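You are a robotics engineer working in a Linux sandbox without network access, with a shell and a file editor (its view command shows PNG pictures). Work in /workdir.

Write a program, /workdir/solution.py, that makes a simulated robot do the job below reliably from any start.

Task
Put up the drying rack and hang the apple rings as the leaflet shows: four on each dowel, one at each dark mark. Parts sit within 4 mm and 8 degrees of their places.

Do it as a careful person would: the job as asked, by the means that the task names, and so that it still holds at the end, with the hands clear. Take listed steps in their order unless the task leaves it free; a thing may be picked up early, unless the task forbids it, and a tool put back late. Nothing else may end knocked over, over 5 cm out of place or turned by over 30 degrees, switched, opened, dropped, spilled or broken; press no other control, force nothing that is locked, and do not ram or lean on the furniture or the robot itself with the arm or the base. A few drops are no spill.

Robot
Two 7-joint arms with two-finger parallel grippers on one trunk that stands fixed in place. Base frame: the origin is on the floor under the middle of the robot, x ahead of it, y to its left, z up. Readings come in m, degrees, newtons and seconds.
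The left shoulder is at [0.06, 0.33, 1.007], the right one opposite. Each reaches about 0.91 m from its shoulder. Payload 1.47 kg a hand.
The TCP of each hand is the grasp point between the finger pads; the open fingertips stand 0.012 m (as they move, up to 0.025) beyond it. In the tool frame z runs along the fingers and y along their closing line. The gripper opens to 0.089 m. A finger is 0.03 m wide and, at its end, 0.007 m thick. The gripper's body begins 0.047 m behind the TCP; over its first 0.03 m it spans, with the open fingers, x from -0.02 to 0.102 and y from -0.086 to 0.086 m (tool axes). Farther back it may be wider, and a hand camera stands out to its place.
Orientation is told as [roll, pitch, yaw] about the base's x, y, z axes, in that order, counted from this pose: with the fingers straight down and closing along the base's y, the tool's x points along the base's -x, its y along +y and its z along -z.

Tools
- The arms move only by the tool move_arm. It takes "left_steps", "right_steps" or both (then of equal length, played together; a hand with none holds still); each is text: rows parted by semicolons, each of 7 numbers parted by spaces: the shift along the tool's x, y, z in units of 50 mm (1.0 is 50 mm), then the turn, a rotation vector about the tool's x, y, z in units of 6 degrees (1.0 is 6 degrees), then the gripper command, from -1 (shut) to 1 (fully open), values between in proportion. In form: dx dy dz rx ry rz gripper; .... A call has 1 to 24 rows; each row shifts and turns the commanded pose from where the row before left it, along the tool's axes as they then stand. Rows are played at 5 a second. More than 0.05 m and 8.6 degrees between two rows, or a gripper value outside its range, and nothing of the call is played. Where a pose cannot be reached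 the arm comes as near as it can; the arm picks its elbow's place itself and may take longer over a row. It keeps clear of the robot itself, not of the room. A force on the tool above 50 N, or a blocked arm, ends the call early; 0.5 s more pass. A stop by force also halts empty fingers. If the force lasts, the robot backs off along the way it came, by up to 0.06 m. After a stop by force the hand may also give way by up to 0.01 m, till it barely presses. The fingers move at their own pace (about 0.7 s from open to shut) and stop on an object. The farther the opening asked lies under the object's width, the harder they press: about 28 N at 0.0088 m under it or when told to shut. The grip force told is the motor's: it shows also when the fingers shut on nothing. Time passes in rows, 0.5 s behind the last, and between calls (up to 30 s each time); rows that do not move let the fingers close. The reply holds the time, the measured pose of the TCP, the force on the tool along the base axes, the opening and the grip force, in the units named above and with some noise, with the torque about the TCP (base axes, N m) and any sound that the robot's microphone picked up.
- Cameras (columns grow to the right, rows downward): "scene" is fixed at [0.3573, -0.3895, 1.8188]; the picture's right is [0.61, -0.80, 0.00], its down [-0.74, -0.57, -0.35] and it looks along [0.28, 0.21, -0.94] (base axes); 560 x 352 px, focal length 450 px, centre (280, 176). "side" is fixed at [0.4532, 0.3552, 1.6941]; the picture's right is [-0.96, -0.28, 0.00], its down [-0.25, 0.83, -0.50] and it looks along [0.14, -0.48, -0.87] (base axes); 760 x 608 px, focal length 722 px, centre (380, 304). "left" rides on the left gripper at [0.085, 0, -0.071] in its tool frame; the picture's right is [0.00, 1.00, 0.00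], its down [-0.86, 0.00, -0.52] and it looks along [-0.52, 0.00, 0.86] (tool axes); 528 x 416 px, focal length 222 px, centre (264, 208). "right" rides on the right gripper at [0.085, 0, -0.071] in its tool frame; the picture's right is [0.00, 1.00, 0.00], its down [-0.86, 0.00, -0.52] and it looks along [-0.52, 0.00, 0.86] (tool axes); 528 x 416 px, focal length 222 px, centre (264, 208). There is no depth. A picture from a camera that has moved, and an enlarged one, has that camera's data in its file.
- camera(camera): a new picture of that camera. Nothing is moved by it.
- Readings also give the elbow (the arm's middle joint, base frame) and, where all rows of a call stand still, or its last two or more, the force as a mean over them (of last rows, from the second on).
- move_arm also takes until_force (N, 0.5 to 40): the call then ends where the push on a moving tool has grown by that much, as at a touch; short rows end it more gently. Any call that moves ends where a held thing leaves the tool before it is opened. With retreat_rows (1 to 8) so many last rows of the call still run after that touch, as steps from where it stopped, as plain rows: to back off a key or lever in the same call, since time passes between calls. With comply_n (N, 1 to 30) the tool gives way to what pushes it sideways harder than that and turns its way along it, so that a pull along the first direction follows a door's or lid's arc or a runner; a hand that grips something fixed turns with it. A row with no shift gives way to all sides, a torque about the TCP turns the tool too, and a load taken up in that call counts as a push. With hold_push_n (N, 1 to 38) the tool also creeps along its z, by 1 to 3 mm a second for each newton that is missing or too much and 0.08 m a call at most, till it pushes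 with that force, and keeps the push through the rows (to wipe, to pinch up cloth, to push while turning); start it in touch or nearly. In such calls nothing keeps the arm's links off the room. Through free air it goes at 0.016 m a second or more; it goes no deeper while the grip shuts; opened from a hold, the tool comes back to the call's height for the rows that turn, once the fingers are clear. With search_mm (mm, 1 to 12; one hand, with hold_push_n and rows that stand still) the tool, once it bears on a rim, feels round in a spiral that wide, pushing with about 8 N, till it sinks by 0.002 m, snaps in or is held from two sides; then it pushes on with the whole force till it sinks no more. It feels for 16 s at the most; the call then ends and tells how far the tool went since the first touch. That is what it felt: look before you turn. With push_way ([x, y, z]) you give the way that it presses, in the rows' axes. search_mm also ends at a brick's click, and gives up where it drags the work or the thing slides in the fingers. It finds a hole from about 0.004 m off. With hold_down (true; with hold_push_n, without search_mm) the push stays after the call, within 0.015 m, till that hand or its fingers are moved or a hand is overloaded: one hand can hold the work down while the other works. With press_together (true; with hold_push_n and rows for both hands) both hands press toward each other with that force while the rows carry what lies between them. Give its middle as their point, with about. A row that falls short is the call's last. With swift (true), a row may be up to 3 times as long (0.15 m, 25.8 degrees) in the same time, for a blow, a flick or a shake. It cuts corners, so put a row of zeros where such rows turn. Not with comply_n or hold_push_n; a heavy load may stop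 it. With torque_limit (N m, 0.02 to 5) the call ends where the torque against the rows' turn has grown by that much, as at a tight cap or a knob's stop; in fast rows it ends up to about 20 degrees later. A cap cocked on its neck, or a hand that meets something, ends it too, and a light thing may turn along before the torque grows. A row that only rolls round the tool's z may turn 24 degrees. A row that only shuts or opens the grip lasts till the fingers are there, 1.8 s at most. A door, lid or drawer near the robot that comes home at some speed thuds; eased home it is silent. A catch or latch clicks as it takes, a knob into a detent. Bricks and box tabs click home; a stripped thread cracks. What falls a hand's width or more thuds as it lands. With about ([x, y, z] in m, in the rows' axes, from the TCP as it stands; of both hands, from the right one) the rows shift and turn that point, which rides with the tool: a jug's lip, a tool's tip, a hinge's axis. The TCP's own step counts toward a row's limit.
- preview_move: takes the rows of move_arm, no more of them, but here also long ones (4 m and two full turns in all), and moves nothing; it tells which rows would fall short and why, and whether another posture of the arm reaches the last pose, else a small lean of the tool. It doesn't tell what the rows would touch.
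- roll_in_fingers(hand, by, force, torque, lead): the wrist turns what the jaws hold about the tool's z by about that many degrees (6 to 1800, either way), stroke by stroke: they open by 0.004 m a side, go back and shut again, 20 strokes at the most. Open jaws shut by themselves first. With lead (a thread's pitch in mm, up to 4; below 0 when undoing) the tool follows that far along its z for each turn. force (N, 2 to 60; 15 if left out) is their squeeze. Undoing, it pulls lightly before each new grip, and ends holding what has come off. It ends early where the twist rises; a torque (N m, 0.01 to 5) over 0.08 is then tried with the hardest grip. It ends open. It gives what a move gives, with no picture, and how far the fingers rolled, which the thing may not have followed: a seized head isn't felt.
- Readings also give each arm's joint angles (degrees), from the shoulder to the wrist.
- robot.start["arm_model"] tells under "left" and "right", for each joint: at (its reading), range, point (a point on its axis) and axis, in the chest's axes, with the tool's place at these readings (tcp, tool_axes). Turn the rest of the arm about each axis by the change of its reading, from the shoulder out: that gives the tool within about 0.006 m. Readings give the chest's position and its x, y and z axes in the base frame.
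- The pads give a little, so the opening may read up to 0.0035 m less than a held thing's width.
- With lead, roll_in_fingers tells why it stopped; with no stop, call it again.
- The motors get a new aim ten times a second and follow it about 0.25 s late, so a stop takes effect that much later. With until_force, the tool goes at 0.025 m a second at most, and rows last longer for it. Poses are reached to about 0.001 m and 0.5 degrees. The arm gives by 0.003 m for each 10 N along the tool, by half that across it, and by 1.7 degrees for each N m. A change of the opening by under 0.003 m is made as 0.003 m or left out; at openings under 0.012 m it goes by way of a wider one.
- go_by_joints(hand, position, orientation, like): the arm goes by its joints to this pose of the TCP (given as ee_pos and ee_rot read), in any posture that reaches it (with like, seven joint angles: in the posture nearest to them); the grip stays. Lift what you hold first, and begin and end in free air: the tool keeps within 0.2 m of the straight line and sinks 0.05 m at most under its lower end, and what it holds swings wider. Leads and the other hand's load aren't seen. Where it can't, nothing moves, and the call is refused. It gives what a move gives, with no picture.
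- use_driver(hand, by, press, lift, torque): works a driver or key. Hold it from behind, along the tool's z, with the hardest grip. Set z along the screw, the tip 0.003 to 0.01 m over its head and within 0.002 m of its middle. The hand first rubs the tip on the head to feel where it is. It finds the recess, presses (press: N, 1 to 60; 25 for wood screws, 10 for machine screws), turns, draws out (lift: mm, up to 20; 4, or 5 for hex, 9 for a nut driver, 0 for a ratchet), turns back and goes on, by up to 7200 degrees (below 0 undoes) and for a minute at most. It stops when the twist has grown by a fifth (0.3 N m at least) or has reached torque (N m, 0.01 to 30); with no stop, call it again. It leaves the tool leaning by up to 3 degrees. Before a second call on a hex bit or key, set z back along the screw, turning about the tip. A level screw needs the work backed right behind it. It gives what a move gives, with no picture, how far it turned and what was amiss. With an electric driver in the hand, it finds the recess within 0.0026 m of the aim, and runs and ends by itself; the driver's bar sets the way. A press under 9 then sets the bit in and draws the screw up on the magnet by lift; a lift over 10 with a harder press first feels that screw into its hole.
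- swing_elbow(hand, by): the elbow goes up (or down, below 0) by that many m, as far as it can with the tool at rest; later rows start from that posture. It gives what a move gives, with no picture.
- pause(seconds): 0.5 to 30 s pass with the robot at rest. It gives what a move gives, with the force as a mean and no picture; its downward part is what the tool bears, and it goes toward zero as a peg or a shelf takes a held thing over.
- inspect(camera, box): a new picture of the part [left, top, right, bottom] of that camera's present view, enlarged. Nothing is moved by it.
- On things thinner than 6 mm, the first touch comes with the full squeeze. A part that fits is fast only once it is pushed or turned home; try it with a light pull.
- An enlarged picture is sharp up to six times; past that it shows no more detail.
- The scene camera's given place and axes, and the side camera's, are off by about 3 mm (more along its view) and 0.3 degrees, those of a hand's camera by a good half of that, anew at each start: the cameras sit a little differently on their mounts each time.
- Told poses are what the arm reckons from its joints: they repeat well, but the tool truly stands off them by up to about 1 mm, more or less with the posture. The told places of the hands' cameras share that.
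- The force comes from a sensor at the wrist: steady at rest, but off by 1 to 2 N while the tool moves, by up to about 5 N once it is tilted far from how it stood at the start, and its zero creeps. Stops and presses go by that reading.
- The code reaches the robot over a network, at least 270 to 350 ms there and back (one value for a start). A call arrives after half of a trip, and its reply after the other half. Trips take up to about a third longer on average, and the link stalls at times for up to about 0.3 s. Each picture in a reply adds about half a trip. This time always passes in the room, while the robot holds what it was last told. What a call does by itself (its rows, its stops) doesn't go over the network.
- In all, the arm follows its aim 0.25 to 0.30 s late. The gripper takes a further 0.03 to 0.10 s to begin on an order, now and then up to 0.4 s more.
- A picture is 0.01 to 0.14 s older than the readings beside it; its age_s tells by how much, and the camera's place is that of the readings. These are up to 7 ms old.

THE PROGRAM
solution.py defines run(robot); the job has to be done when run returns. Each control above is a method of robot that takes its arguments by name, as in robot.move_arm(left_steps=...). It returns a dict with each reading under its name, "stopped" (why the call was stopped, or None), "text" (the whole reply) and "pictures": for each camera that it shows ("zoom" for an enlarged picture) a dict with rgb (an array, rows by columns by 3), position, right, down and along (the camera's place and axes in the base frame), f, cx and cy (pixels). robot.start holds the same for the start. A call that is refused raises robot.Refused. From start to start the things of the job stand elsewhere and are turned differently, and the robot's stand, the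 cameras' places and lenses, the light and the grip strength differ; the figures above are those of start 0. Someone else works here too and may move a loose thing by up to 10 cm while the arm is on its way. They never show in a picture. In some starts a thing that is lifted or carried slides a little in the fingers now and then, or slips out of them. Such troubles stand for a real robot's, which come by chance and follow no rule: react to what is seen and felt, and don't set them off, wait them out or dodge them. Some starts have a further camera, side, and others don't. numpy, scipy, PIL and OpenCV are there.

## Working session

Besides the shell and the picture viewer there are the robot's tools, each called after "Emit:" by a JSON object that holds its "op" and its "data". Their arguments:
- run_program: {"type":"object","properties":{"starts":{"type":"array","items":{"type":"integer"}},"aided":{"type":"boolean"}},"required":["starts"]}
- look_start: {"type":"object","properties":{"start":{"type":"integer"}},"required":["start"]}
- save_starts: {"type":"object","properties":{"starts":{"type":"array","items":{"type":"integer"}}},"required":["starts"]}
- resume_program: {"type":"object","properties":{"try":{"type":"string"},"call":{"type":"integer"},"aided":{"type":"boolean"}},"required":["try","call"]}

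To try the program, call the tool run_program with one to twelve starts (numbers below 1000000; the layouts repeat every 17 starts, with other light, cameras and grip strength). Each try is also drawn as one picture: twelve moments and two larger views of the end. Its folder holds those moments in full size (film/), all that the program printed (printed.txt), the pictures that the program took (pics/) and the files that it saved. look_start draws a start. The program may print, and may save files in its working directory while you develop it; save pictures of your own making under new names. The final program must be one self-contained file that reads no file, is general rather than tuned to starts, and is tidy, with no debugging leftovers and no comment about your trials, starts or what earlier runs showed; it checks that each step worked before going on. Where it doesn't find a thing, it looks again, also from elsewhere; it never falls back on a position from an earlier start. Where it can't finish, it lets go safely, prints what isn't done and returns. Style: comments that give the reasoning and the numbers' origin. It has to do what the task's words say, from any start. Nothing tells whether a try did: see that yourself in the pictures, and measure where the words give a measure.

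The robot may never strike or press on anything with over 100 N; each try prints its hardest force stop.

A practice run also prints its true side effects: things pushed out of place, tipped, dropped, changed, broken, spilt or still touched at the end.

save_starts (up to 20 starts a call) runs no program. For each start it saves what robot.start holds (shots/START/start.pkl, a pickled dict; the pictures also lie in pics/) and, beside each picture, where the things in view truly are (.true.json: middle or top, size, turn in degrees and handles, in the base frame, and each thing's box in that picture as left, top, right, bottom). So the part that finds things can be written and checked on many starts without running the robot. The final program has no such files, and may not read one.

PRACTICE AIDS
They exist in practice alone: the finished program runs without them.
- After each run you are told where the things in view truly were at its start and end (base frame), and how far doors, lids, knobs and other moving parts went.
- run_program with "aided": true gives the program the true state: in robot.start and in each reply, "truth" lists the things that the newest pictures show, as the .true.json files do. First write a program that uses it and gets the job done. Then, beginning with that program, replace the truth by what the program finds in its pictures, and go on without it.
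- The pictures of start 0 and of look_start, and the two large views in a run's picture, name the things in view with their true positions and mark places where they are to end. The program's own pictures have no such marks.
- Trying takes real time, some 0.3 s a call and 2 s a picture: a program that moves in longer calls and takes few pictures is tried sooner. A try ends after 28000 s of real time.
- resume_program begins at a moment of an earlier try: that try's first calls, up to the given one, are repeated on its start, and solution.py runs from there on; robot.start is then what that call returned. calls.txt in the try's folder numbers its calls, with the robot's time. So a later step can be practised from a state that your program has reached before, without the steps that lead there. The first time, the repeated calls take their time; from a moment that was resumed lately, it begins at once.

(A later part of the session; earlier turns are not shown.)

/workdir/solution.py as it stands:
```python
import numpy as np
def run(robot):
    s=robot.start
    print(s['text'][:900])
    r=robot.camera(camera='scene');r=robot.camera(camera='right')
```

View /workdir/pics/f.png

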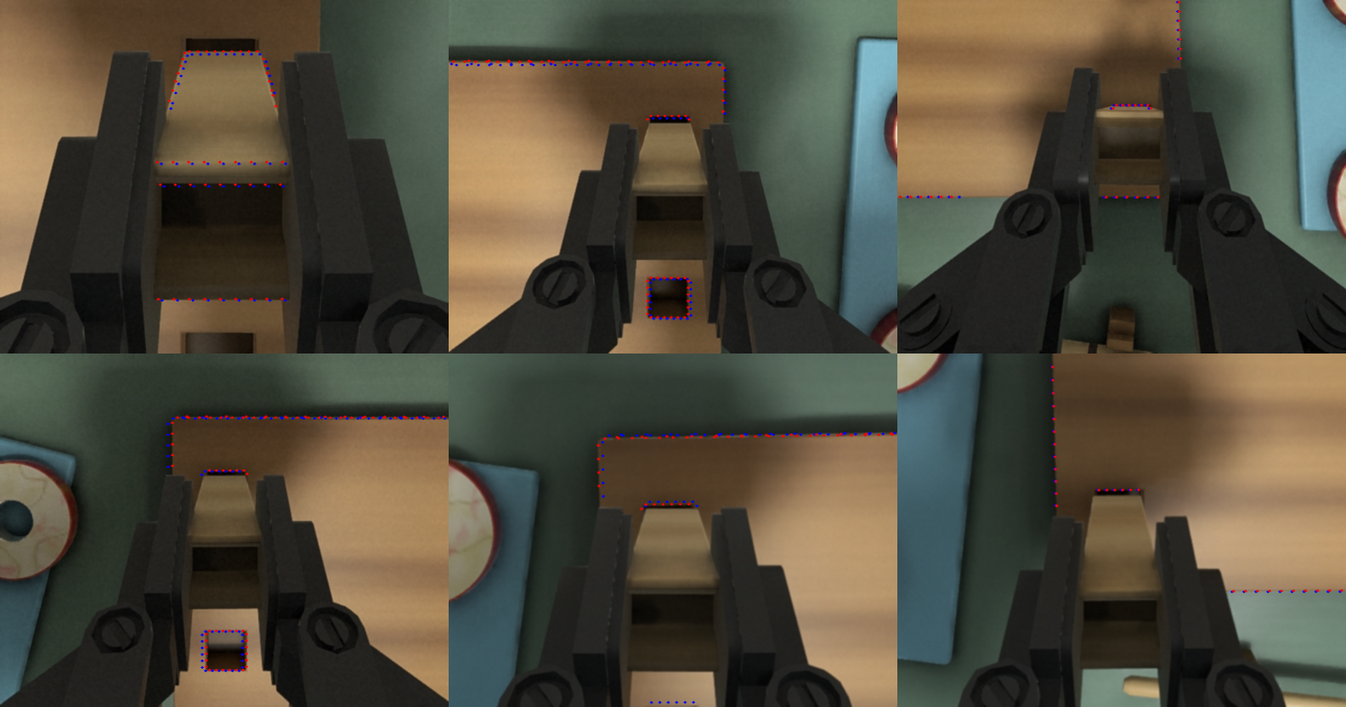

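```bash
cd /workdir && wc -l src/*.py && cat build.sh && cat src/a_base.py src/b_parts.py
```

```text
   125 src/a_base.py
   285 src/b_parts.py
   115 src/c_fit.py
    92 src/d_find.py
   167 src/e_world.py
   498 src/f_hand.py
   662 src/g_job.py
   124 src/z_dev.py
  2068 total
#!/bin/bash
cd /workdir
if [ "$1" = final ]; then cat src/[a-y]_*.py > solution.py; else cat src/[a-z]_*.py > solution.py; fi
python -m py_compile solution.py && wc -l solution.py
"""Put up the apple-ring drying rack: four posts, then the far and the near dowel with four rings each.

The rings cannot pass the posts, so a dowel is threaded in the air, as the leaflet draws it: one
hand holds it by an end, the other slides the rings to the marks, and it is then laid in the forks.
Everything is found with the hand cameras, by fitting the parts' known outlines to the pictures.
Lengths are in m, angles in degrees, places in the base frame unless said otherwise.
"""
import collections
import itertools

import cv2
import numpy as np
from scipy.spatial.transform import Rotation

X, Y, Z = np.eye(3)

# Sizes of the kit, measured in enlarged pictures of the hand cameras.
TABLE = 0.75
MAT_HALF = np.array([0.0875, 0.0875, 0.003])
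REST_HALF, REST_SEAT = np.array([0.036, 0.081, 0.0095]), 0.014      # the dowels' stand, and its notches' height
BASE_HALF = np.array([0.072, 0.130, 0.010])
SOCKET_X, SOCKET_Y, SOCKET_HALF, SOCKET_DEEP = 0.038, 0.105, 0.0095, 0.015
POST_HALF = np.array([0.009, 0.009, 0.043])
SLOT_HALF, SLOT_MOUTH, SLOT_DEEP = 0.0047, 0.0067, 0.012
DOWEL_HALF, DOWEL_R, DOWEL_TAPER = 0.128, 0.004, 0.003
MARKS, MARK_HALF = (-0.063, -0.021, 0.021, 0.063), 0.002
RING_R, FLESH_R, HOLE_R, RING_HALF = 0.0288, 0.0279, 0.0099, 0.0045
HANG = HOLE_R - DOWEL_R             # how far a ring's middle hangs under the dowel's axis
RING_GIVE = 0.004                   # asked so far under its width, the fingers hold a ring gently (about 6 N)
ROWS = SIDES = (1, -1)              # far and near; left and right


class Trouble(Exception):
    """A step did not work; the job looks around and takes it up again."""


# ---------------------------------------------------------------- poses

def norm(v):
    return np.linalg.norm(v, axis=-1)


def unit(v):
    v = np.asarray(v, float)
    return v / norm(v)[..., None]


def turn(axis, degrees):
    """Rotation matrix about a unit axis."""
    x, y, z = axis
    K = np.array([[0, -z, y], [z, 0, -x], [-y, x, 0]])
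    a = np.radians(degrees)
    return np.eye(3) + np.sin(a) * K + (1 - np.cos(a)) * K @ K


def turn_of(R):
    """Rotation vector of a matrix, in degrees."""
    return np.degrees(Rotation.from_matrix(R).as_rotvec())


def turn_by(vector):
    return Rotation.from_rotvec(np.radians(vector)).as_matrix()


def frame(z, x):
    """Axes with the given z, and x as near to the given one as can be."""
    z = unit(z)
    x = unit(x - z * (x @ z))
    return np.column_stack([x, np.cross(z, x), z])


def pointing(axis, way):
    return axis if axis @ way >= 0 else -axis


def heading_of(v):
    return np.degrees(np.arctan2(v[1], v[0]))


def angle_between(a, b):
    return np.degrees(np.arccos(np.clip(unit(a) @ unit(b), -1, 1)))


def leaning(heading, tilt):
    """Tool axes with the fingers tilted from straight down toward a heading, the camera on top."""
    return turn(Z, heading) @ turn(Y, -tilt) @ np.diag([1.0, -1.0, -1.0])


class Pose:
    """A place p and axes R (as columns)."""

    def __init__(self, p, R=np.eye(3)):
        self.p, self.R = np.array(p, float), R

    def __mul__(self, other):
        return Pose(self.at(other.p), self.R @ other.R)

    def at(self, local):
        return self.p + np.asarray(local) @ self.R.T

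    def local(self, points):
        return (points - self.p) @ self.R

    def inverse(self):
        return Pose(-self.p @ self.R, self.R.T)

    def shifted(self, by):
        return Pose(self.p + by, self.R)

    def turned(self, R, about):
        return Pose(about + R @ (self.p - about), R @ self.R)

    def toward(self, other, share):
        return Pose(self.p + share * (other.p - self.p), self.R @ turn_by(share * turn_of(self.R.T @ other.R)))

    def gap_to(self, other):
        """Distance and angle to another pose."""
        return norm(other.p - self.p), norm(turn_of(self.R.T @ other.R))


def placing(local, R, place):
    """The pose with axes R whose point `local` lies at `place`."""
    return Pose(place - R @ np.asarray(local), R)


# ---------------------------------------------------------------- shapes

class Block:
    """A box, or a disc about its z, for clearances and for what hides what."""

    def __init__(self, pose, half, disc=False):
        self.pose, self.half, self.disc = pose, np.array(half, float), disc

    def moved(self, pose):
        return Block(pose * self.pose, self.half, self.disc)

    def distance(self, points):
        q = np.abs(self.pose.local(points))
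        if self.disc:
            q = np.stack([norm(q[..., :2]), q[..., 2]], -1) - self.half[1:]
        else:
            q = q - self.half
        return norm(np.maximum(q, 0)) + np.minimum(q.max(-1), 0)

    def hides(self, eye, points, margin):
        start = self.pose.local(eye)
        way = self.pose.local(points) - start
        way[np.abs(way) < 1e-9] = 1e-9
        a, b = (-self.half - margin - start) / way, (self.half + margin - start) / way
        enter, leave = np.minimum(a, b).max(1), np.maximum(a, b).min(1)
        hit = (enter < leave) & (enter < 1) & (leave > 0)
        if self.disc:
            ends = [start[:2] + t[:, None] * way[:, :2] for t in (enter, (enter + leave) / 2, leave)]
            hit &= norm(np.array(ends)).min(0) < self.half[0] + margin
        return hit

    def skin(self, spacing):
        """Points spread over the surface."""
        if self.disc:
            rim = circle(self.half[0], 0, 32)[0]
            return self.pose.at(np.vstack([rim + self.half[2] * Z, rim - self.half[2] * Z]))
        ticks = [np.linspace(-1, 1, int(np.ceil(2 * h / spacing)) + 1) for h in self.half]
        grid = np.stack(np.meshgrid(*ticks), -1).reshape(-1, 3)
        return self.pose.at(grid[np.abs(grid).max(1) == 1] * self.half)


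def span(x, y, z):
    """The block between the given bounds."""
    bounds = np.array([x, y, z], float)
    return Block(Pose(bounds.mean(1)), np.abs(bounds[:, 1] - bounds[:, 0]) / 2)


def line(a, b, spacing):
    """Points along a straight edge, clear of its corners, with its direction at each."""
    a, b = np.array(a, float), np.array(b, float)
    count = max(1, int(round(norm(b - a) / spacing)))
    return a + np.outer((np.arange(count) + 0.5) / count, b - a), np.tile(unit(b - a), (count, 1))


def circle(radius, z, count):
    a = 2 * np.pi * np.arange(count) / count
    out = np.column_stack([np.cos(a), np.sin(a), 0 * a])
    return radius * out + z * Z, np.cross(Z, out)


def joined(edges):
    return np.vstack([e[0] for e in edges]), np.vstack([e[1] for e in edges])


def only(edge, keep):
    return edge[0][keep], edge[1][keep]


def square(centre, hx, hy, spacing):
    corners = [centre + [sx * hx, sy * hy, 0] for sx, sy in ((1, 1), (-1, 1), (-1, -1), (1, -1))]
    return [line(corners[i - 1], corners[i], spacing) for i in range(4)]


def resting(part, floors, yaws, tilts=(0,)):
    """Poses over the origin in which a part, tilted about its x, touches a floor so high over the table."""
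    for floor, tilt in itertools.product(floors, tilts):
        for yaw in yaws if tilt else yaws[:part.flat_yaws]:
            R = turn(Z, yaw) @ turn(X, tilt)
            yield Pose((TABLE + floor + np.abs(R[2]) @ part.half) * Z, R)


class Part:
    """A thing on the table. `edges(eye)` gives the edges seen from there, all in its own frame.

    To be found, it tells its stuff, the ways it may lie (first as laid out, then as after a
    fall), and how far a fit may move it from such a guess (see `fit`). To be taken, it tells its
    width, and the opening with which the fingers come.
    """
    disc = False
    flat_yaws = None                # how many of the yaws look different while it is not tilted

    def __init__(self, pose):
        self.pose = pose
        self.carried = False

    def block(self):
        return Block(self.pose, self.half, self.disc)

    def twins(self):
        """The poses in which it fills the same space."""
        return [self.pose]

    def edges(self, eye):
        hx, hy, hz = self.half
        found = square(hz * Z, hx, hy, 0.005)
        for edge, out, reach in zip(square(-hz * Z, hx, hy, 0.01), (X, Y, -X, -Y), (hx, hy, hx, hy)):
            if eye @ out > reach:
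                found.append(edge)
        return joined(found)


class Mat(Part):
    half, stuff, count = MAT_HALF, 'mat', 2
    play = [0.006, 0.006, 0, 0, 0, 3]

    @classmethod
    def ways(cls):
        yield resting(cls, [0], range(0, 90, 4))


class Base(Part):
    """x points away from the robot, y to the left along the dowels."""
    half, stuff, count = BASE_HALF, 'dark wood', 1
    play = [0.006, 0.006, 0, 0, 0, 3]

    @classmethod
    def ways(cls):
        yield resting(cls, [0], range(-45, 45, 3))

    def edges(self, eye):
        found = [super().edges(eye)]
        for sx, sy in itertools.product((-1, 1), repeat=2):
            found += square(np.array([sx * SOCKET_X, sy * SOCKET_Y, self.half[2]]), SOCKET_HALF, SOCKET_HALF, 0.003)
        return joined(found)

    def seat(self, row, side):
        """Where a post belongs; row is 1 for far and -1 for near, side is 1 for left."""
        return self.pose * Pose([row * SOCKET_X, side * SOCKET_Y, self.half[2] - SOCKET_DEEP + POST_HALF[2]])

    def bed(self, row):
        """Where a dowel belongs."""
        height = self.half[2] - SOCKET_DEEP + 2 * POST_HALF[2] - SLOT_DEEP + DOWEL_R
        return self.pose * Pose([row * SOCKET_X, 0, height])


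class Post(Part):
    """z points to the fork, y along its slot."""
    half, stuff, count = POST_HALF, 'light wood', 4
    width, opening = 2 * POST_HALF[0], 0.028
    flat_yaws = 4

    @classmethod
    def ways(cls):
        yield resting(cls, [0], (0, 22, 45, 67))
        yield resting(cls, [0.003, 0.02], (0, 22, 45, 67, *range(5, 360, 10)), (0, 90, 77, 60))

    @property
    def upright(self):
        return self.pose.R[2, 2] > 0.99

    @property
    def play(self):
        return [0.004, 0.004, 0.002, 0, 0, 15] if self.upright else [0.004, 0.004, 0.004, 6, 6, 6]

    def twins(self):
        flips = (0,) if self.upright else (0, 180)
        return [self.pose * Pose(np.zeros(3), turn(X, a) @ turn(Z, b)) for a in flips for b in (0, 90)]

    def edges(self, eye):
        h, _, top = self.half
        floor, flare, foot = top - SLOT_DEEP, top - 0.004, -top + 0.0015       # the foot is chamfered
        facing = {(axis, s): s * eye[axis] > h for axis in (0, 1) for s in (-1, 1)}
        found = []
        for sx, sy in itertools.product((-1, 1), repeat=2):
            if facing[0, sx] or facing[1, sy]:
                found.append(line([sx * h, sy * h, foot], [sx * h, sy * h, top], 0.004))
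            if eye[2] > top or facing[1, sy]:
                found.append(line([sx * SLOT_HALF, sy * h, flare], [sx * SLOT_MOUTH, sy * h, top], 0.002))
            if facing[1, sy] or eye[2] > top:
                found.append(line([sx * SLOT_HALF, sy * h, floor], [sx * SLOT_HALF, sy * h, flare], 0.003))
        for s in (-1, 1):
            if eye[2] > top or facing[0, s]:
                found.append(line([s * h, -h, top], [s * h, h, top], 0.002))
            if eye[2] > top and s * eye[0] > SLOT_HALF:
                found.append(line([s * SLOT_HALF, -h, flare], [s * SLOT_HALF, h, flare], 0.002))
            if facing[1, s] or eye[2] > top:
                found.append(line([-SLOT_HALF, s * h, floor], [SLOT_HALF, s * h, floor], 0.002))
            if facing[0, s] or eye[2] < top:
                found.append(line([s * h, -h, foot], [s * h, h, foot], 0.002))
            if facing[1, s] or eye[2] < top:
                found.append(line([-h, s * h, foot], [h, s * h, foot], 0.002))
        found = joined(found)
        solid = [span((-h, h), (-h, h), (foot, floor))]
        solid += [span((s * SLOT_MOUTH, s * h), (-h, h), (floor, top)) for s in (-1, 1)]
        return only(found, ~np.any([b.hides(eye, found[0], -0.0002) for b in solid], 0))


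class Dowel(Part):
    """y runs along it."""
    half, stuff, count = np.array([DOWEL_R, DOWEL_HALF, DOWEL_R]), 'light wood', 2
    width, opening = 2 * DOWEL_R, 0.018
    play = [0.004, 0.006, 0.004, 2, 0, 2]

    @classmethod
    def ways(cls):
        yield resting(cls, [REST_SEAT], range(-45, 45, 2))
        yield resting(cls, [0.003, 0.02], range(-90, 90, 3), (0, 5, -5, 14, -14))

    def edges(self, eye):
        front = unit(eye * [1, 0, 1])
        across = np.cross(Y, front)
        end = DOWEL_HALF - DOWEL_TAPER
        found = [line(s * DOWEL_R * across - end * Y, s * DOWEL_R * across + end * Y, 0.004) for s in (-1, 1)]
        for y, a in itertools.product(np.add.outer(MARKS, (-MARK_HALF, MARK_HALF)).ravel(), (-0.7, -0.25, 0.25, 0.7)):
            out = np.cos(a) * front + np.sin(a) * across
            found.append(([y * Y + DOWEL_R * out], [np.cross(Y, out)]))
        for s, a in itertools.product((-1, 1), (-0.5, -0.17, 0.17, 0.5)):
            # The outline of an end is its near rim, or its far rim where the end face is seen.
            out = (-1 if s * eye[1] > DOWEL_HALF else 1) * np.cos(a) * front + np.sin(a) * across
            found.append(([s * DOWEL_HALF * Y + 0.0025 * out], [np.cross(Y, out)]))
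        return joined(found)


class Ring(Part):
    """z is its axis."""
    half, stuff, count = np.array([RING_R, RING_R, RING_HALF]), 'apple', 8
    width, opening = 2 * RING_R, 2 * RING_R + 0.012
    disc, flat_yaws = True, 1
    play = [0.004, 0.004, 0.004, 8, 8, 0]

    @classmethod
    def ways(cls):
        yield resting(cls, [0.004], [0])
        yield resting(cls, [0.003, 0.02], range(0, 360, 30), (0, 22, 45, 70, 90))

    def edges(self, eye):
        near = RING_HALF * np.sign(eye[2])
        found = []
        for z in (near, -near):
            rim = circle(RING_R, z, 60)
            peel_seen = np.sum(unit(eye - rim[0]) * unit(rim[0] * [1, 1, 0]), 1) > 0.1
            if z == near and abs(eye[2]) > 0.1 * norm(eye):
                found += [only(rim, ~peel_seen), circle(FLESH_R, z, 60), circle(HOLE_R, z, 30)]
            else:
                found.append(only(rim, peel_seen))
        return joined(found)


def fingertip(gap):
    """How far the tips stand beyond the TCP: 12 mm when open, and they swing on 55 mm links."""
    return np.sqrt(0.055 ** 2 - (gap / 2 - 0.0089) ** 2) - 0.030


class Fingertips(Part):
    """The two tips as the hand's own camera sees them, in tool axes."""

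    def __init__(self, pose, gap):
        super().__init__(pose)
        self.gap = gap

    def edges(self, eye):
        tip, g = fingertip(self.gap), self.gap / 2
        found = []
        for s in (-1, 1):
            found += [line([0.015, s * (g + 0.0074), tip - 0.003], [0.015, s * (g + 0.0074), tip - 0.013], 0.001),
                      line([0.0141, s * (g + 0.002), tip - 0.0009], [0.0141, s * (g + 0.0065), tip - 0.0009], 0.0005)]
        return joined(found)


def hand_blocks(gap):
    """The gripper in tool axes, from the stated sizes and from pictures of it."""
    tip, g = fingertip(gap), gap / 2
    blocks = []
    for s in (-1, 1):
        blocks += [span((-0.015, 0.015), (s * g, s * (g + 0.007)), (tip - 0.039, tip)),
                   span((-0.008, 0.008), (s * g, s * (g + 0.012)), (tip - 0.055, tip - 0.005)),
                   span((-0.014, 0.014), (s * g, s * (g + 0.024)), (tip - 0.060, tip - 0.036)),
                   span((-0.014, 0.014), (0, s * (0.052 + 0.38 * gap)), (-0.075, -0.038))]
    return blocks + [span((-0.025, 0.025), (-0.05, 0.05), (-0.11, -0.047)),      # body
                     span((-0.04, 0.04), (-0.05, 0.05), (-0.25, -0.11)),         # wrist
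                     span((-0.058, 0), (-0.019, 0.019), (-0.125, -0.082)),       # connector
                     Block(Pose([0.091, 0, -0.081], turn(Y, -31)), [0.014] * 3),  # camera
                     span((0.03, 0.1), (-0.008, 0.008), (-0.16, -0.09))]         # its rod
```

```bash
cd /workdir && cat src/c_fit.py
```

```text
# ---------------------------------------------------------------- pictures and outline fits

def told_camera(raw):
    return Pose(raw['position'], frame(raw['along'], np.array(raw['right'])))


class Picture:
    """A picture with its camera, and the blocks that were in the way when it was taken."""

    def __init__(self, raw, camera, hands=()):
        self.rgb = cv2.GaussianBlur(raw['rgb'].astype(np.float32), (0, 0), 0.8)
        self.eye, self.axes = camera.p, camera.R.T
        self.f = raw['f']
        self.centre = np.array([raw['cx'], raw['cy']]) - 0.5
        self.size = np.array(self.rgb.shape[1::-1])
        self.hands = [b for b in hands if b.distance(self.eye) > 0.005]       # without the camera itself
        self.slopes = [cv2.Sobel(self.rgb, cv2.CV_32F, *d, scale=1 / 8) for d in ((1, 0), (0, 1))]

    def depth(self, points):
        return (points - self.eye) @ self.axes[2]

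    def pixel(self, points):
        d = (points - self.eye) @ self.axes.T
        return self.centre + self.f * d[..., :2] / np.maximum(d[..., 2:], 1e-4)

    def shows(self, points, border=2):
        uv = self.pixel(points)
        return np.all((uv > border) & (uv < self.size - 1 - border), -1)

    def sample(self, image, uv):
        uv = uv.astype(np.float32)
        return cv2.remap(image, uv[..., 0], uv[..., 1], cv2.INTER_LINEAR, borderMode=cv2.BORDER_REPLICATE)

    def outline(self, part, pose, others):
        """The part's visible edge points, and the normals of those edges in the picture."""
        points, ways = part.edges(pose.local(self.eye))
        points, ways = pose.at(points), ways @ pose.R.T
        along = self.pixel(points + 1e-4 * ways) - self.pixel(points)
        # An edge that points nearly at the camera is short in the picture: thin its points out.
        extent = norm(along) * np.maximum(self.depth(points), 1e-4) / (1e-4 * self.f)
        keep = self.shows(points) & (np.diff(np.floor(np.cumsum(np.minimum(2.5 * extent, 1))), prepend=0) > 0)
        for block in [*self.hands, *others]:
            keep &= ~block.hides(self.eye, points, 0.0005)
        return points[keep], unit(along[keep] @ [[0, 1], [-1, 0]])

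    def edges_across(self, uv, normals, reach):
        """Offsets (pixels) and strengths (0 to 1) of the picture's edges along each normal."""
        steps = np.arange(-reach - 1, reach + 2)
        where = uv[:, None] + steps[:, None] * normals[:, None]
        gx, gy = (self.sample(s, where) for s in self.slopes)
        nx, ny = normals.T[:, :, None, None]
        # Contrast relative to the brightness, so that a part in the hand's shadow counts the same.
        level = norm(self.sample(self.rgb, where)).mean(1, keepdims=True) + 50
        across = norm(gx * nx + gy * ny) / level
        lengthwise = norm(gy * nx - gx * ny) / level
        a, b, c = across[:, :-2], across[:, 1:-1], across[:, 2:]
        offsets = steps[1:-1] + np.clip(0.5 * (a - c) / np.minimum(a - 2 * b + c, -1e-9), -0.5, 0.5)
        clean = np.maximum(b - lengthwise[:, 1:-1], 0) ** 2
        return offsets, np.where((b > a) & (b >= c), clean / (clean + 0.025 ** 2), 0)


def fit(part, pictures, play, reach, others=(), start=None):
    """Move a part until its outline lies on the pictures' edges.

    `play` is how far it may be from its present pose: three lengths and three angles in its own
    axes, 0 where it cannot move. Edges are sought within `reach`. Each outline point is drawn to
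    the edges near it, and "near" shrinks step by step, so clutter and shadows drop out.
    Returns the pose, the share of the outline that found an edge, and the number of points seen.
    """
    play = np.r_[play[:3], np.radians(play[3:])]
    pose = start or part.pose
    support = count = 0
    for radius in (reach, reach / 2, reach / 4):
        rows = []
        for picture in pictures:
            points, normals = picture.outline(part, pose, others)
            if not len(points):
                continue
            uv, scale = picture.pixel(points), picture.depth(points) / picture.f
            # How far each point moves along its normal, in m, as the part shifts and turns.
            ray = (uv - picture.centre) / picture.f
            pull = np.column_stack([normals, -np.sum(normals * ray, 1)]) @ picture.axes @ pose.R
            slope = np.hstack([pull, np.cross(pose.local(points), pull)])
            window = int(np.clip(1.5 * radius / scale.min(), 3, 40))
            offsets, strengths = picture.edges_across(uv, normals, window)
            rows.append((slope * play, offsets * scale[:, None], strengths, scale[:, None]))
        count = sum(len(r[0]) for r in rows)
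        if count < 8:
            return pose, 0, count
        drift = part.pose.inverse() * pose
        drift = np.r_[drift.p, np.radians(turn_of(drift.R))] / np.maximum(play, 1e-9) * (play > 0)
        step = np.zeros(6)
        for blur in radius * 0.7 ** np.arange(1, 7):
            A, b, support = np.eye(6), -drift, 0
            for slope, offsets, strengths, scale in rows:
                miss = offsets - (slope @ step)[:, None]
                near = strengths * np.exp(-0.5 * (miss / np.maximum(blur, 0.8 * scale)) ** 2)
                # Neighbouring points share their errors: all of them together count as about 30
                # readings that are each good to 0.3 mm or half a pixel.
                weight = near / (near.sum(1, keepdims=True) + 0.15) * min(1, 30 / count)
                weight /= 0.0003 ** 2 + (0.5 * scale) ** 2
                A = A + (slope.T * weight.sum(1)) @ slope
                b = b + slope.T @ (weight * offsets).sum(1)
                support += (strengths * (np.abs(miss) < np.maximum(0.0005, scale))).max(1).sum() / count
            step = np.linalg.solve(A, b)
        step *= play
        pose = pose * Pose(step[:3], turn_by(np.degrees(step[3:])))
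    return pose, support, count


def best_fit(part, pictures, play, reach, others, starts):
    """The best of the fits from several first guesses."""
    return max((fit(part, pictures, play, reach, others, s) for s in starts), key=lambda found: found[1])
```

```bash
cd /workdir && cat src/d_find.py
```

```text
# ---------------------------------------------------------------- finding things from scratch

# Tints as (log R/G, log G/B), counted from the table's: neither shade nor a colour cast changes them.
TINTS = {'table': [(0, 0), (0.06, -0.04)], 'mat': [(-0.13, -0.25)], 'grey': [(0.2, -0.14)],
         'apple': [(0.26, 0), (0.6, 0.05), (0.9, 0.1)], 'light wood': [(0.33, 0.13), (0.35, 0.21)], 'dark wood': [(0.48, 0.27)]}
TABLE_TINT = (-0.19, 0.15)          # in white light

# The plan of the table: cells of 2 mm, over all that the arms reach.
CELL, GRID_FROM, GRID_CELLS = 0.002, np.array([0.4, -0.8]), np.array([330, 750])


def stuffs(picture):
    """For each stuff, how much each pixel looks like it (0 to 1)."""
    tint = -np.diff(np.log(picture.rgb + 4))
    table = np.array(TABLE_TINT, np.float32)
    for radius in (0.1, 0.06, 0.04):
        near = norm(tint - table) < radius
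        table = tint[near].mean(0) if near.any() else table
    like = {name: np.exp(-0.5 * (np.min([norm(tint - table - t) for t in tints], 0) / 0.06) ** 2) + 1e-30
            for name, tints in TINTS.items()}
    total = sum(like.values())
    return {name: (value / total).astype(np.float32) for name, value in like.items()}


def unhidden(picture):
    """1 for the pixels that no hand covers."""
    mask = np.ones(picture.rgb.shape[:2], np.float32)
    for block in picture.hands:
        points = block.skin(0.02)
        uv = picture.pixel(points[picture.depth(points) > 0.005])
        if len(uv) > 2:
            cv2.fillConvexPoly(mask, cv2.convexHull(uv.astype(np.int32)), 0)
    return cv2.erode(mask, np.ones((9, 9)))


class Survey:
    """Pictures from several places, laid over one another in the plan.

    A point inside a part has the part's tint in all of them; a point beside or above it does not.
    """

    def __init__(self, pictures):
        self.pictures = pictures
        self.masks = [unhidden(p) for p in pictures]
        self.stuffs = [stuffs(p) for p in pictures]
        self.layers = {}

    def views(self, stuff, z):
        """Each picture's plan of a stuff at a height, and which cells of it that picture shows."""
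        for picture, mask, like in zip(self.pictures, self.masks, self.stuffs):
            lens = np.array([[picture.f, 0, picture.centre[0]], [0, picture.f, picture.centre[1]], [0, 0, 1]])
            to_pixel = lens @ picture.axes @ np.column_stack([CELL * Y, CELL * X, np.r_[GRID_FROM, z] - picture.eye])
            plan = cv2.warpPerspective(np.dstack([like[stuff] * mask, mask]), to_pixel, GRID_CELLS[::-1],
                                       flags=cv2.INTER_LINEAR | cv2.WARP_INVERSE_MAP)
            yield plan[..., 0], plan[..., 1]

    def layer(self, stuff, z):
        """The share of the pictures that show the stuff, for each cell at a height."""
        key = stuff, round(z / CELL)
        if key not in self.layers:
            like, seen = np.sum(list(self.views(stuff, key[1] * CELL)), 0)
            self.layers[key] = like / (seen + 0.2)
        return self.layers[key]

    def bare(self):
        """The cells in which some picture shows the table or a mat."""
        bare = np.max([a[0] + b[0] for a, b in zip(self.views('table', TABLE), self.views('mat', TABLE))], 0) > 0.6
        return cv2.morphologyEx(bare.astype(np.uint8), cv2.MORPH_OPEN, np.ones((5, 5)))

    def likeness(self, part):
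        """For each cell: how much more of the part's stuff is inside it than round it, were it there."""
        size = np.abs(part.pose.R) @ part.half
        ticks = [CELL * np.arange(-n, n + 1) for n in (size[:2] / CELL).astype(int) + 5]
        cells = np.stack(np.meshgrid(*ticks, 0, indexing='ij'), -1)[:, :, 0]
        heights = part.pose.p[2] - np.arange(0.001 - size[2], size[2], 2 * part.half.min())
        out = np.array([part.block().distance(cells + z * Z) for z in heights])
        inside, halo = out < 0, (out > 0.002) & (out < 0.008)
        kernels = (inside / max(1, inside.sum()) - halo / halo.sum()).astype(np.float32)
        return sum(cv2.filter2D(self.layer(part.stuff, z), -1, k, borderType=cv2.BORDER_CONSTANT)
                   for z, k in zip(heights, kernels))

    def guesses(self, kind, ways, allowed):
        """The likely poses for a kind of part, the likeliest first."""
        ways = list(ways)
        best, which = np.zeros(GRID_CELLS, np.float32), np.zeros(GRID_CELLS, int)
        for i, way in enumerate(ways):
            likeness = self.likeness(kind(way)) * allowed
            which[likeness > best] = i
            best = np.maximum(best, likeness)
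        peaks = np.argwhere((best > 0.3) & (best == cv2.dilate(best, np.ones((9, 9)))))
        for cell in sorted(peaks, key=lambda cell: -best[tuple(cell)])[:20]:
            yield ways[which[tuple(cell)]].shifted(np.r_[GRID_FROM + CELL * cell, 0])
```

```bash
cd /workdir && cat src/e_world.py
```

```text
# ---------------------------------------------------------------- what is where

class World:
    """The things on the table. How far the job has come is read from where they are."""
    KINDS = (Base, Post, Dowel, Ring, Mat)          # those that hide others first

    def __init__(self):
        self.things = []
        self.rest = []                              # the block of the dowels' stand, once it is known
        self.middle = np.array([0.7, 0, TABLE])     # of the work: straight ahead until the base is seen
        self.bare = np.zeros(GRID_CELLS, np.uint8)
        self.table = None                           # the cells that belong to the table's top
        self.tall = None                            # each cell's distance to walls, leaflets and the like

    def all(self, kind):
        return [t for t in self.things if type(t) is kind]

    def parts(self):
        return [t for t in self.things if type(t) is not Mat]

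    def others(self, part):
        return [p.block() for p in self.parts() if p is not part]

    def forget(self, *parts):
        self.things = [t for t in self.things if t not in parts]

    def missing(self):
        return [kind for kind in self.KINDS if len(self.all(kind)) < kind.count]

    @property
    def base(self):
        return next(iter(self.all(Base)), None)

    # -- the rack

    def post_in(self, row, side):
        seat = self.base.seat(row, side)
        return next((p for p in self.all(Post) if norm(p.pose.p - seat.p) < SOCKET_DEEP / 2
                     and abs(p.pose.R[:, 1] @ seat.R[:, 1]) > 0.9), None)

    def dowel_in(self, row):
        bed = self.base.bed(row)
        return next((d for d in self.all(Dowel) if abs(d.pose.R[:, 1] @ bed.R[:, 1]) > 0.998
                     and np.all(np.abs(bed.local(d.pose.p)) < [0.006, 0.032, 0.006])), None)

    def rings_on(self, dowel, toward=1):
        """The rings round a dowel, in their order toward a side."""
        rings = [r for r in self.all(Ring) if dowel.block().distance(r.pose.p) < HOLE_R
                 and abs(r.pose.R[:, 2] @ dowel.pose.R[:, 1]) > 0.6]
        return sorted(rings, key=lambda r: toward * r.pose.p @ pointing(dowel.pose.R[:, 1], Y))

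    def placed(self):
        rings = [ring for dowel in self.all(Dowel) for ring in self.rings_on(dowel)]
        if not self.base:
            return rings
        return rings + [self.post_in(row, side) for row in ROWS for side in SIDES] + [self.dowel_in(row) for row in ROWS]

    def loose(self, kind):
        placed = self.placed()
        return [p for p in self.all(kind) if not p.carried and p not in placed]

    # -- measuring

    def in_sight(self, part, pictures):
        return sum(len(p.outline(part, part.pose, self.others(part))[0]) for p in pictures) >= 15

    def measure(self, part, pictures, play, reach=0.004, needed=0.6, starts=()):
        """Refine a part's pose from pictures; False if they do not show it there."""
        pose, support, _ = best_fit(part, pictures, play, reach, self.others(part), [part.pose, *starts])
        if support >= needed:
            part.pose = pose
        return support >= needed

    def seek(self, part, pictures, guesses, play, reach=0.004, needed=0.6):
        """The same for a part that may be at any of some poses."""
        others = self.others(part)
        pose, support, _ = max((fit(type(part)(g), pictures, play, reach, others) for g in guesses), key=lambda f: f[1])
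        if support >= needed:
            part.pose = pose
        return support >= needed

    def ground(self, part):
        """A part lies on something, which tells its height better than the pictures do."""
        up = part.pose.R[:, np.abs(part.pose.R[2]).argmax()]
        up = pointing(up, Z)
        if 0 < angle_between(up, Z) < (3 if part.disc else 1):
            part.pose = part.pose.turned(turn(unit(np.cross(up, Z)), angle_between(up, Z)), part.pose.p)
        points = part.block().skin(0.01)
        gaps = [points[:, 2] - TABLE]
        for floor in self.all(Mat) + self.all(Base):
            local = floor.pose.local(points)
            gaps.append(local[np.all(np.abs(local[:, :2]) < floor.half[:2], 1), 2] - floor.half[2])
        if type(part) is Dowel:
            gaps.append(points[:, 2] - TABLE - REST_SEAT)
        gaps = np.concatenate(gaps)
        if np.any(np.abs(gaps) < 0.004):
            part.pose = part.pose.shifted(-gaps[gaps > -0.004].min() * Z)

    # -- finding

    def distance_to_tall(self, points):
        if self.tall is None:
            return np.ones(len(points))
        cells = np.clip(np.rint((points[:, :2] - GRID_FROM) / CELL).astype(int), 0, GRID_CELLS - 1)
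        return self.tall[cells[:, 0], cells[:, 1]]

    def map_table(self, survey):
        """What hides more of the table than the kit can (0.25 m square) counts as tall. A wall
        beside the table is taken to go on toward the robot."""
        self.bare |= survey.bare()
        widths = self.bare.sum(1)
        front = np.argmax(widths > widths.max() / 2)
        self.bare[:front] = 0
        self.table = cv2.morphologyEx(np.pad(self.bare, 125), cv2.MORPH_CLOSE, np.ones((125, 125)))[125:-125, 125:-125]
        free = self.table.copy()
        free[:front + 10] = self.table[front:front + 20].max(0)
        self.tall = cv2.distanceTransform(free, cv2.DIST_L2, 5) * CELL

    def ways(self, kind):
        """How a part may lie, in groups from the likely to the unlikely."""
        usual, *fallen = kind.ways()
        yield usual
        if kind is Post and self.base:
            yield [Pose(self.base.seat(1, 1).p * Z, self.base.pose.R)]
        if kind is Dowel and self.base:
            yield [Pose(self.base.bed(1).p * Z, self.base.pose.R)]
        if kind is Ring and self.all(Dowel):
            yield [Pose((d.pose.p[2] - HANG) * Z, turn(Z, askew) @ frame(d.pose.R[:, 1], Z))
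                   for d in self.all(Dowel) for askew in (0, -15, 15)]
        yield from fallen

    def confirm(self, part, survey):
        return self.seek(part, survey.pictures, part.twins(), part.play, 0.005, needed=0.42)

    def take_stock(self, pictures, kinds=KINDS):
        """Keep what the pictures confirm or do not show, and search them for the rest."""
        survey = Survey(pictures)
        self.map_table(survey)
        for thing in [t for t in self.things if not t.carried and self.in_sight(t, pictures)]:
            if not self.confirm(thing, survey):
                self.forget(thing)
        for kind in kinds:
            for ways in self.ways(kind):
                for guess in survey.guesses(kind, ways, self.table) if kind in self.missing() else ():
                    thing = kind(guess)
                    if kind in self.missing() and self.is_vacant(thing) and self.confirm(thing, survey) and self.is_vacant(thing):
                        self.things.append(thing)
        for part in self.loose(Post) + self.loose(Dowel) + self.loose(Ring):
            self.ground(part)
        self.place_rest()
        if self.base:
            self.middle = self.base.pose.p

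    def is_vacant(self, thing):
        """Whether nothing known is where a thing would be; a dowel may pass through a ring."""
        points = Block(thing.pose, thing.half / 2).skin(0.01)
        return not any(np.mean(t.block().distance(points) < 0) > 0.3 for t in self.things
                       if {type(t), type(thing)} != {Ring, Dowel} and (type(t) is Mat) == (type(thing) is Mat))

    def place_rest(self):
        """The stand lies midway under its two dowels, 44 mm apart; under one, on either side."""
        on_it = [d.pose for d in self.loose(Dowel) if abs(d.pose.p[2] - DOWEL_R - TABLE - REST_SEAT) < 0.001]
        if on_it and not all(self.rest and self.rest[0].distance(p.p) < 0 for p in on_it):
            middle = np.mean([p.p for p in on_it], 0) * [1, 1, 0] + (TABLE + REST_HALF[2]) * Z
            self.rest = [Block(Pose(middle, on_it[0].R), REST_HALF + 0.022 * X * (len(on_it) == 1))]
```

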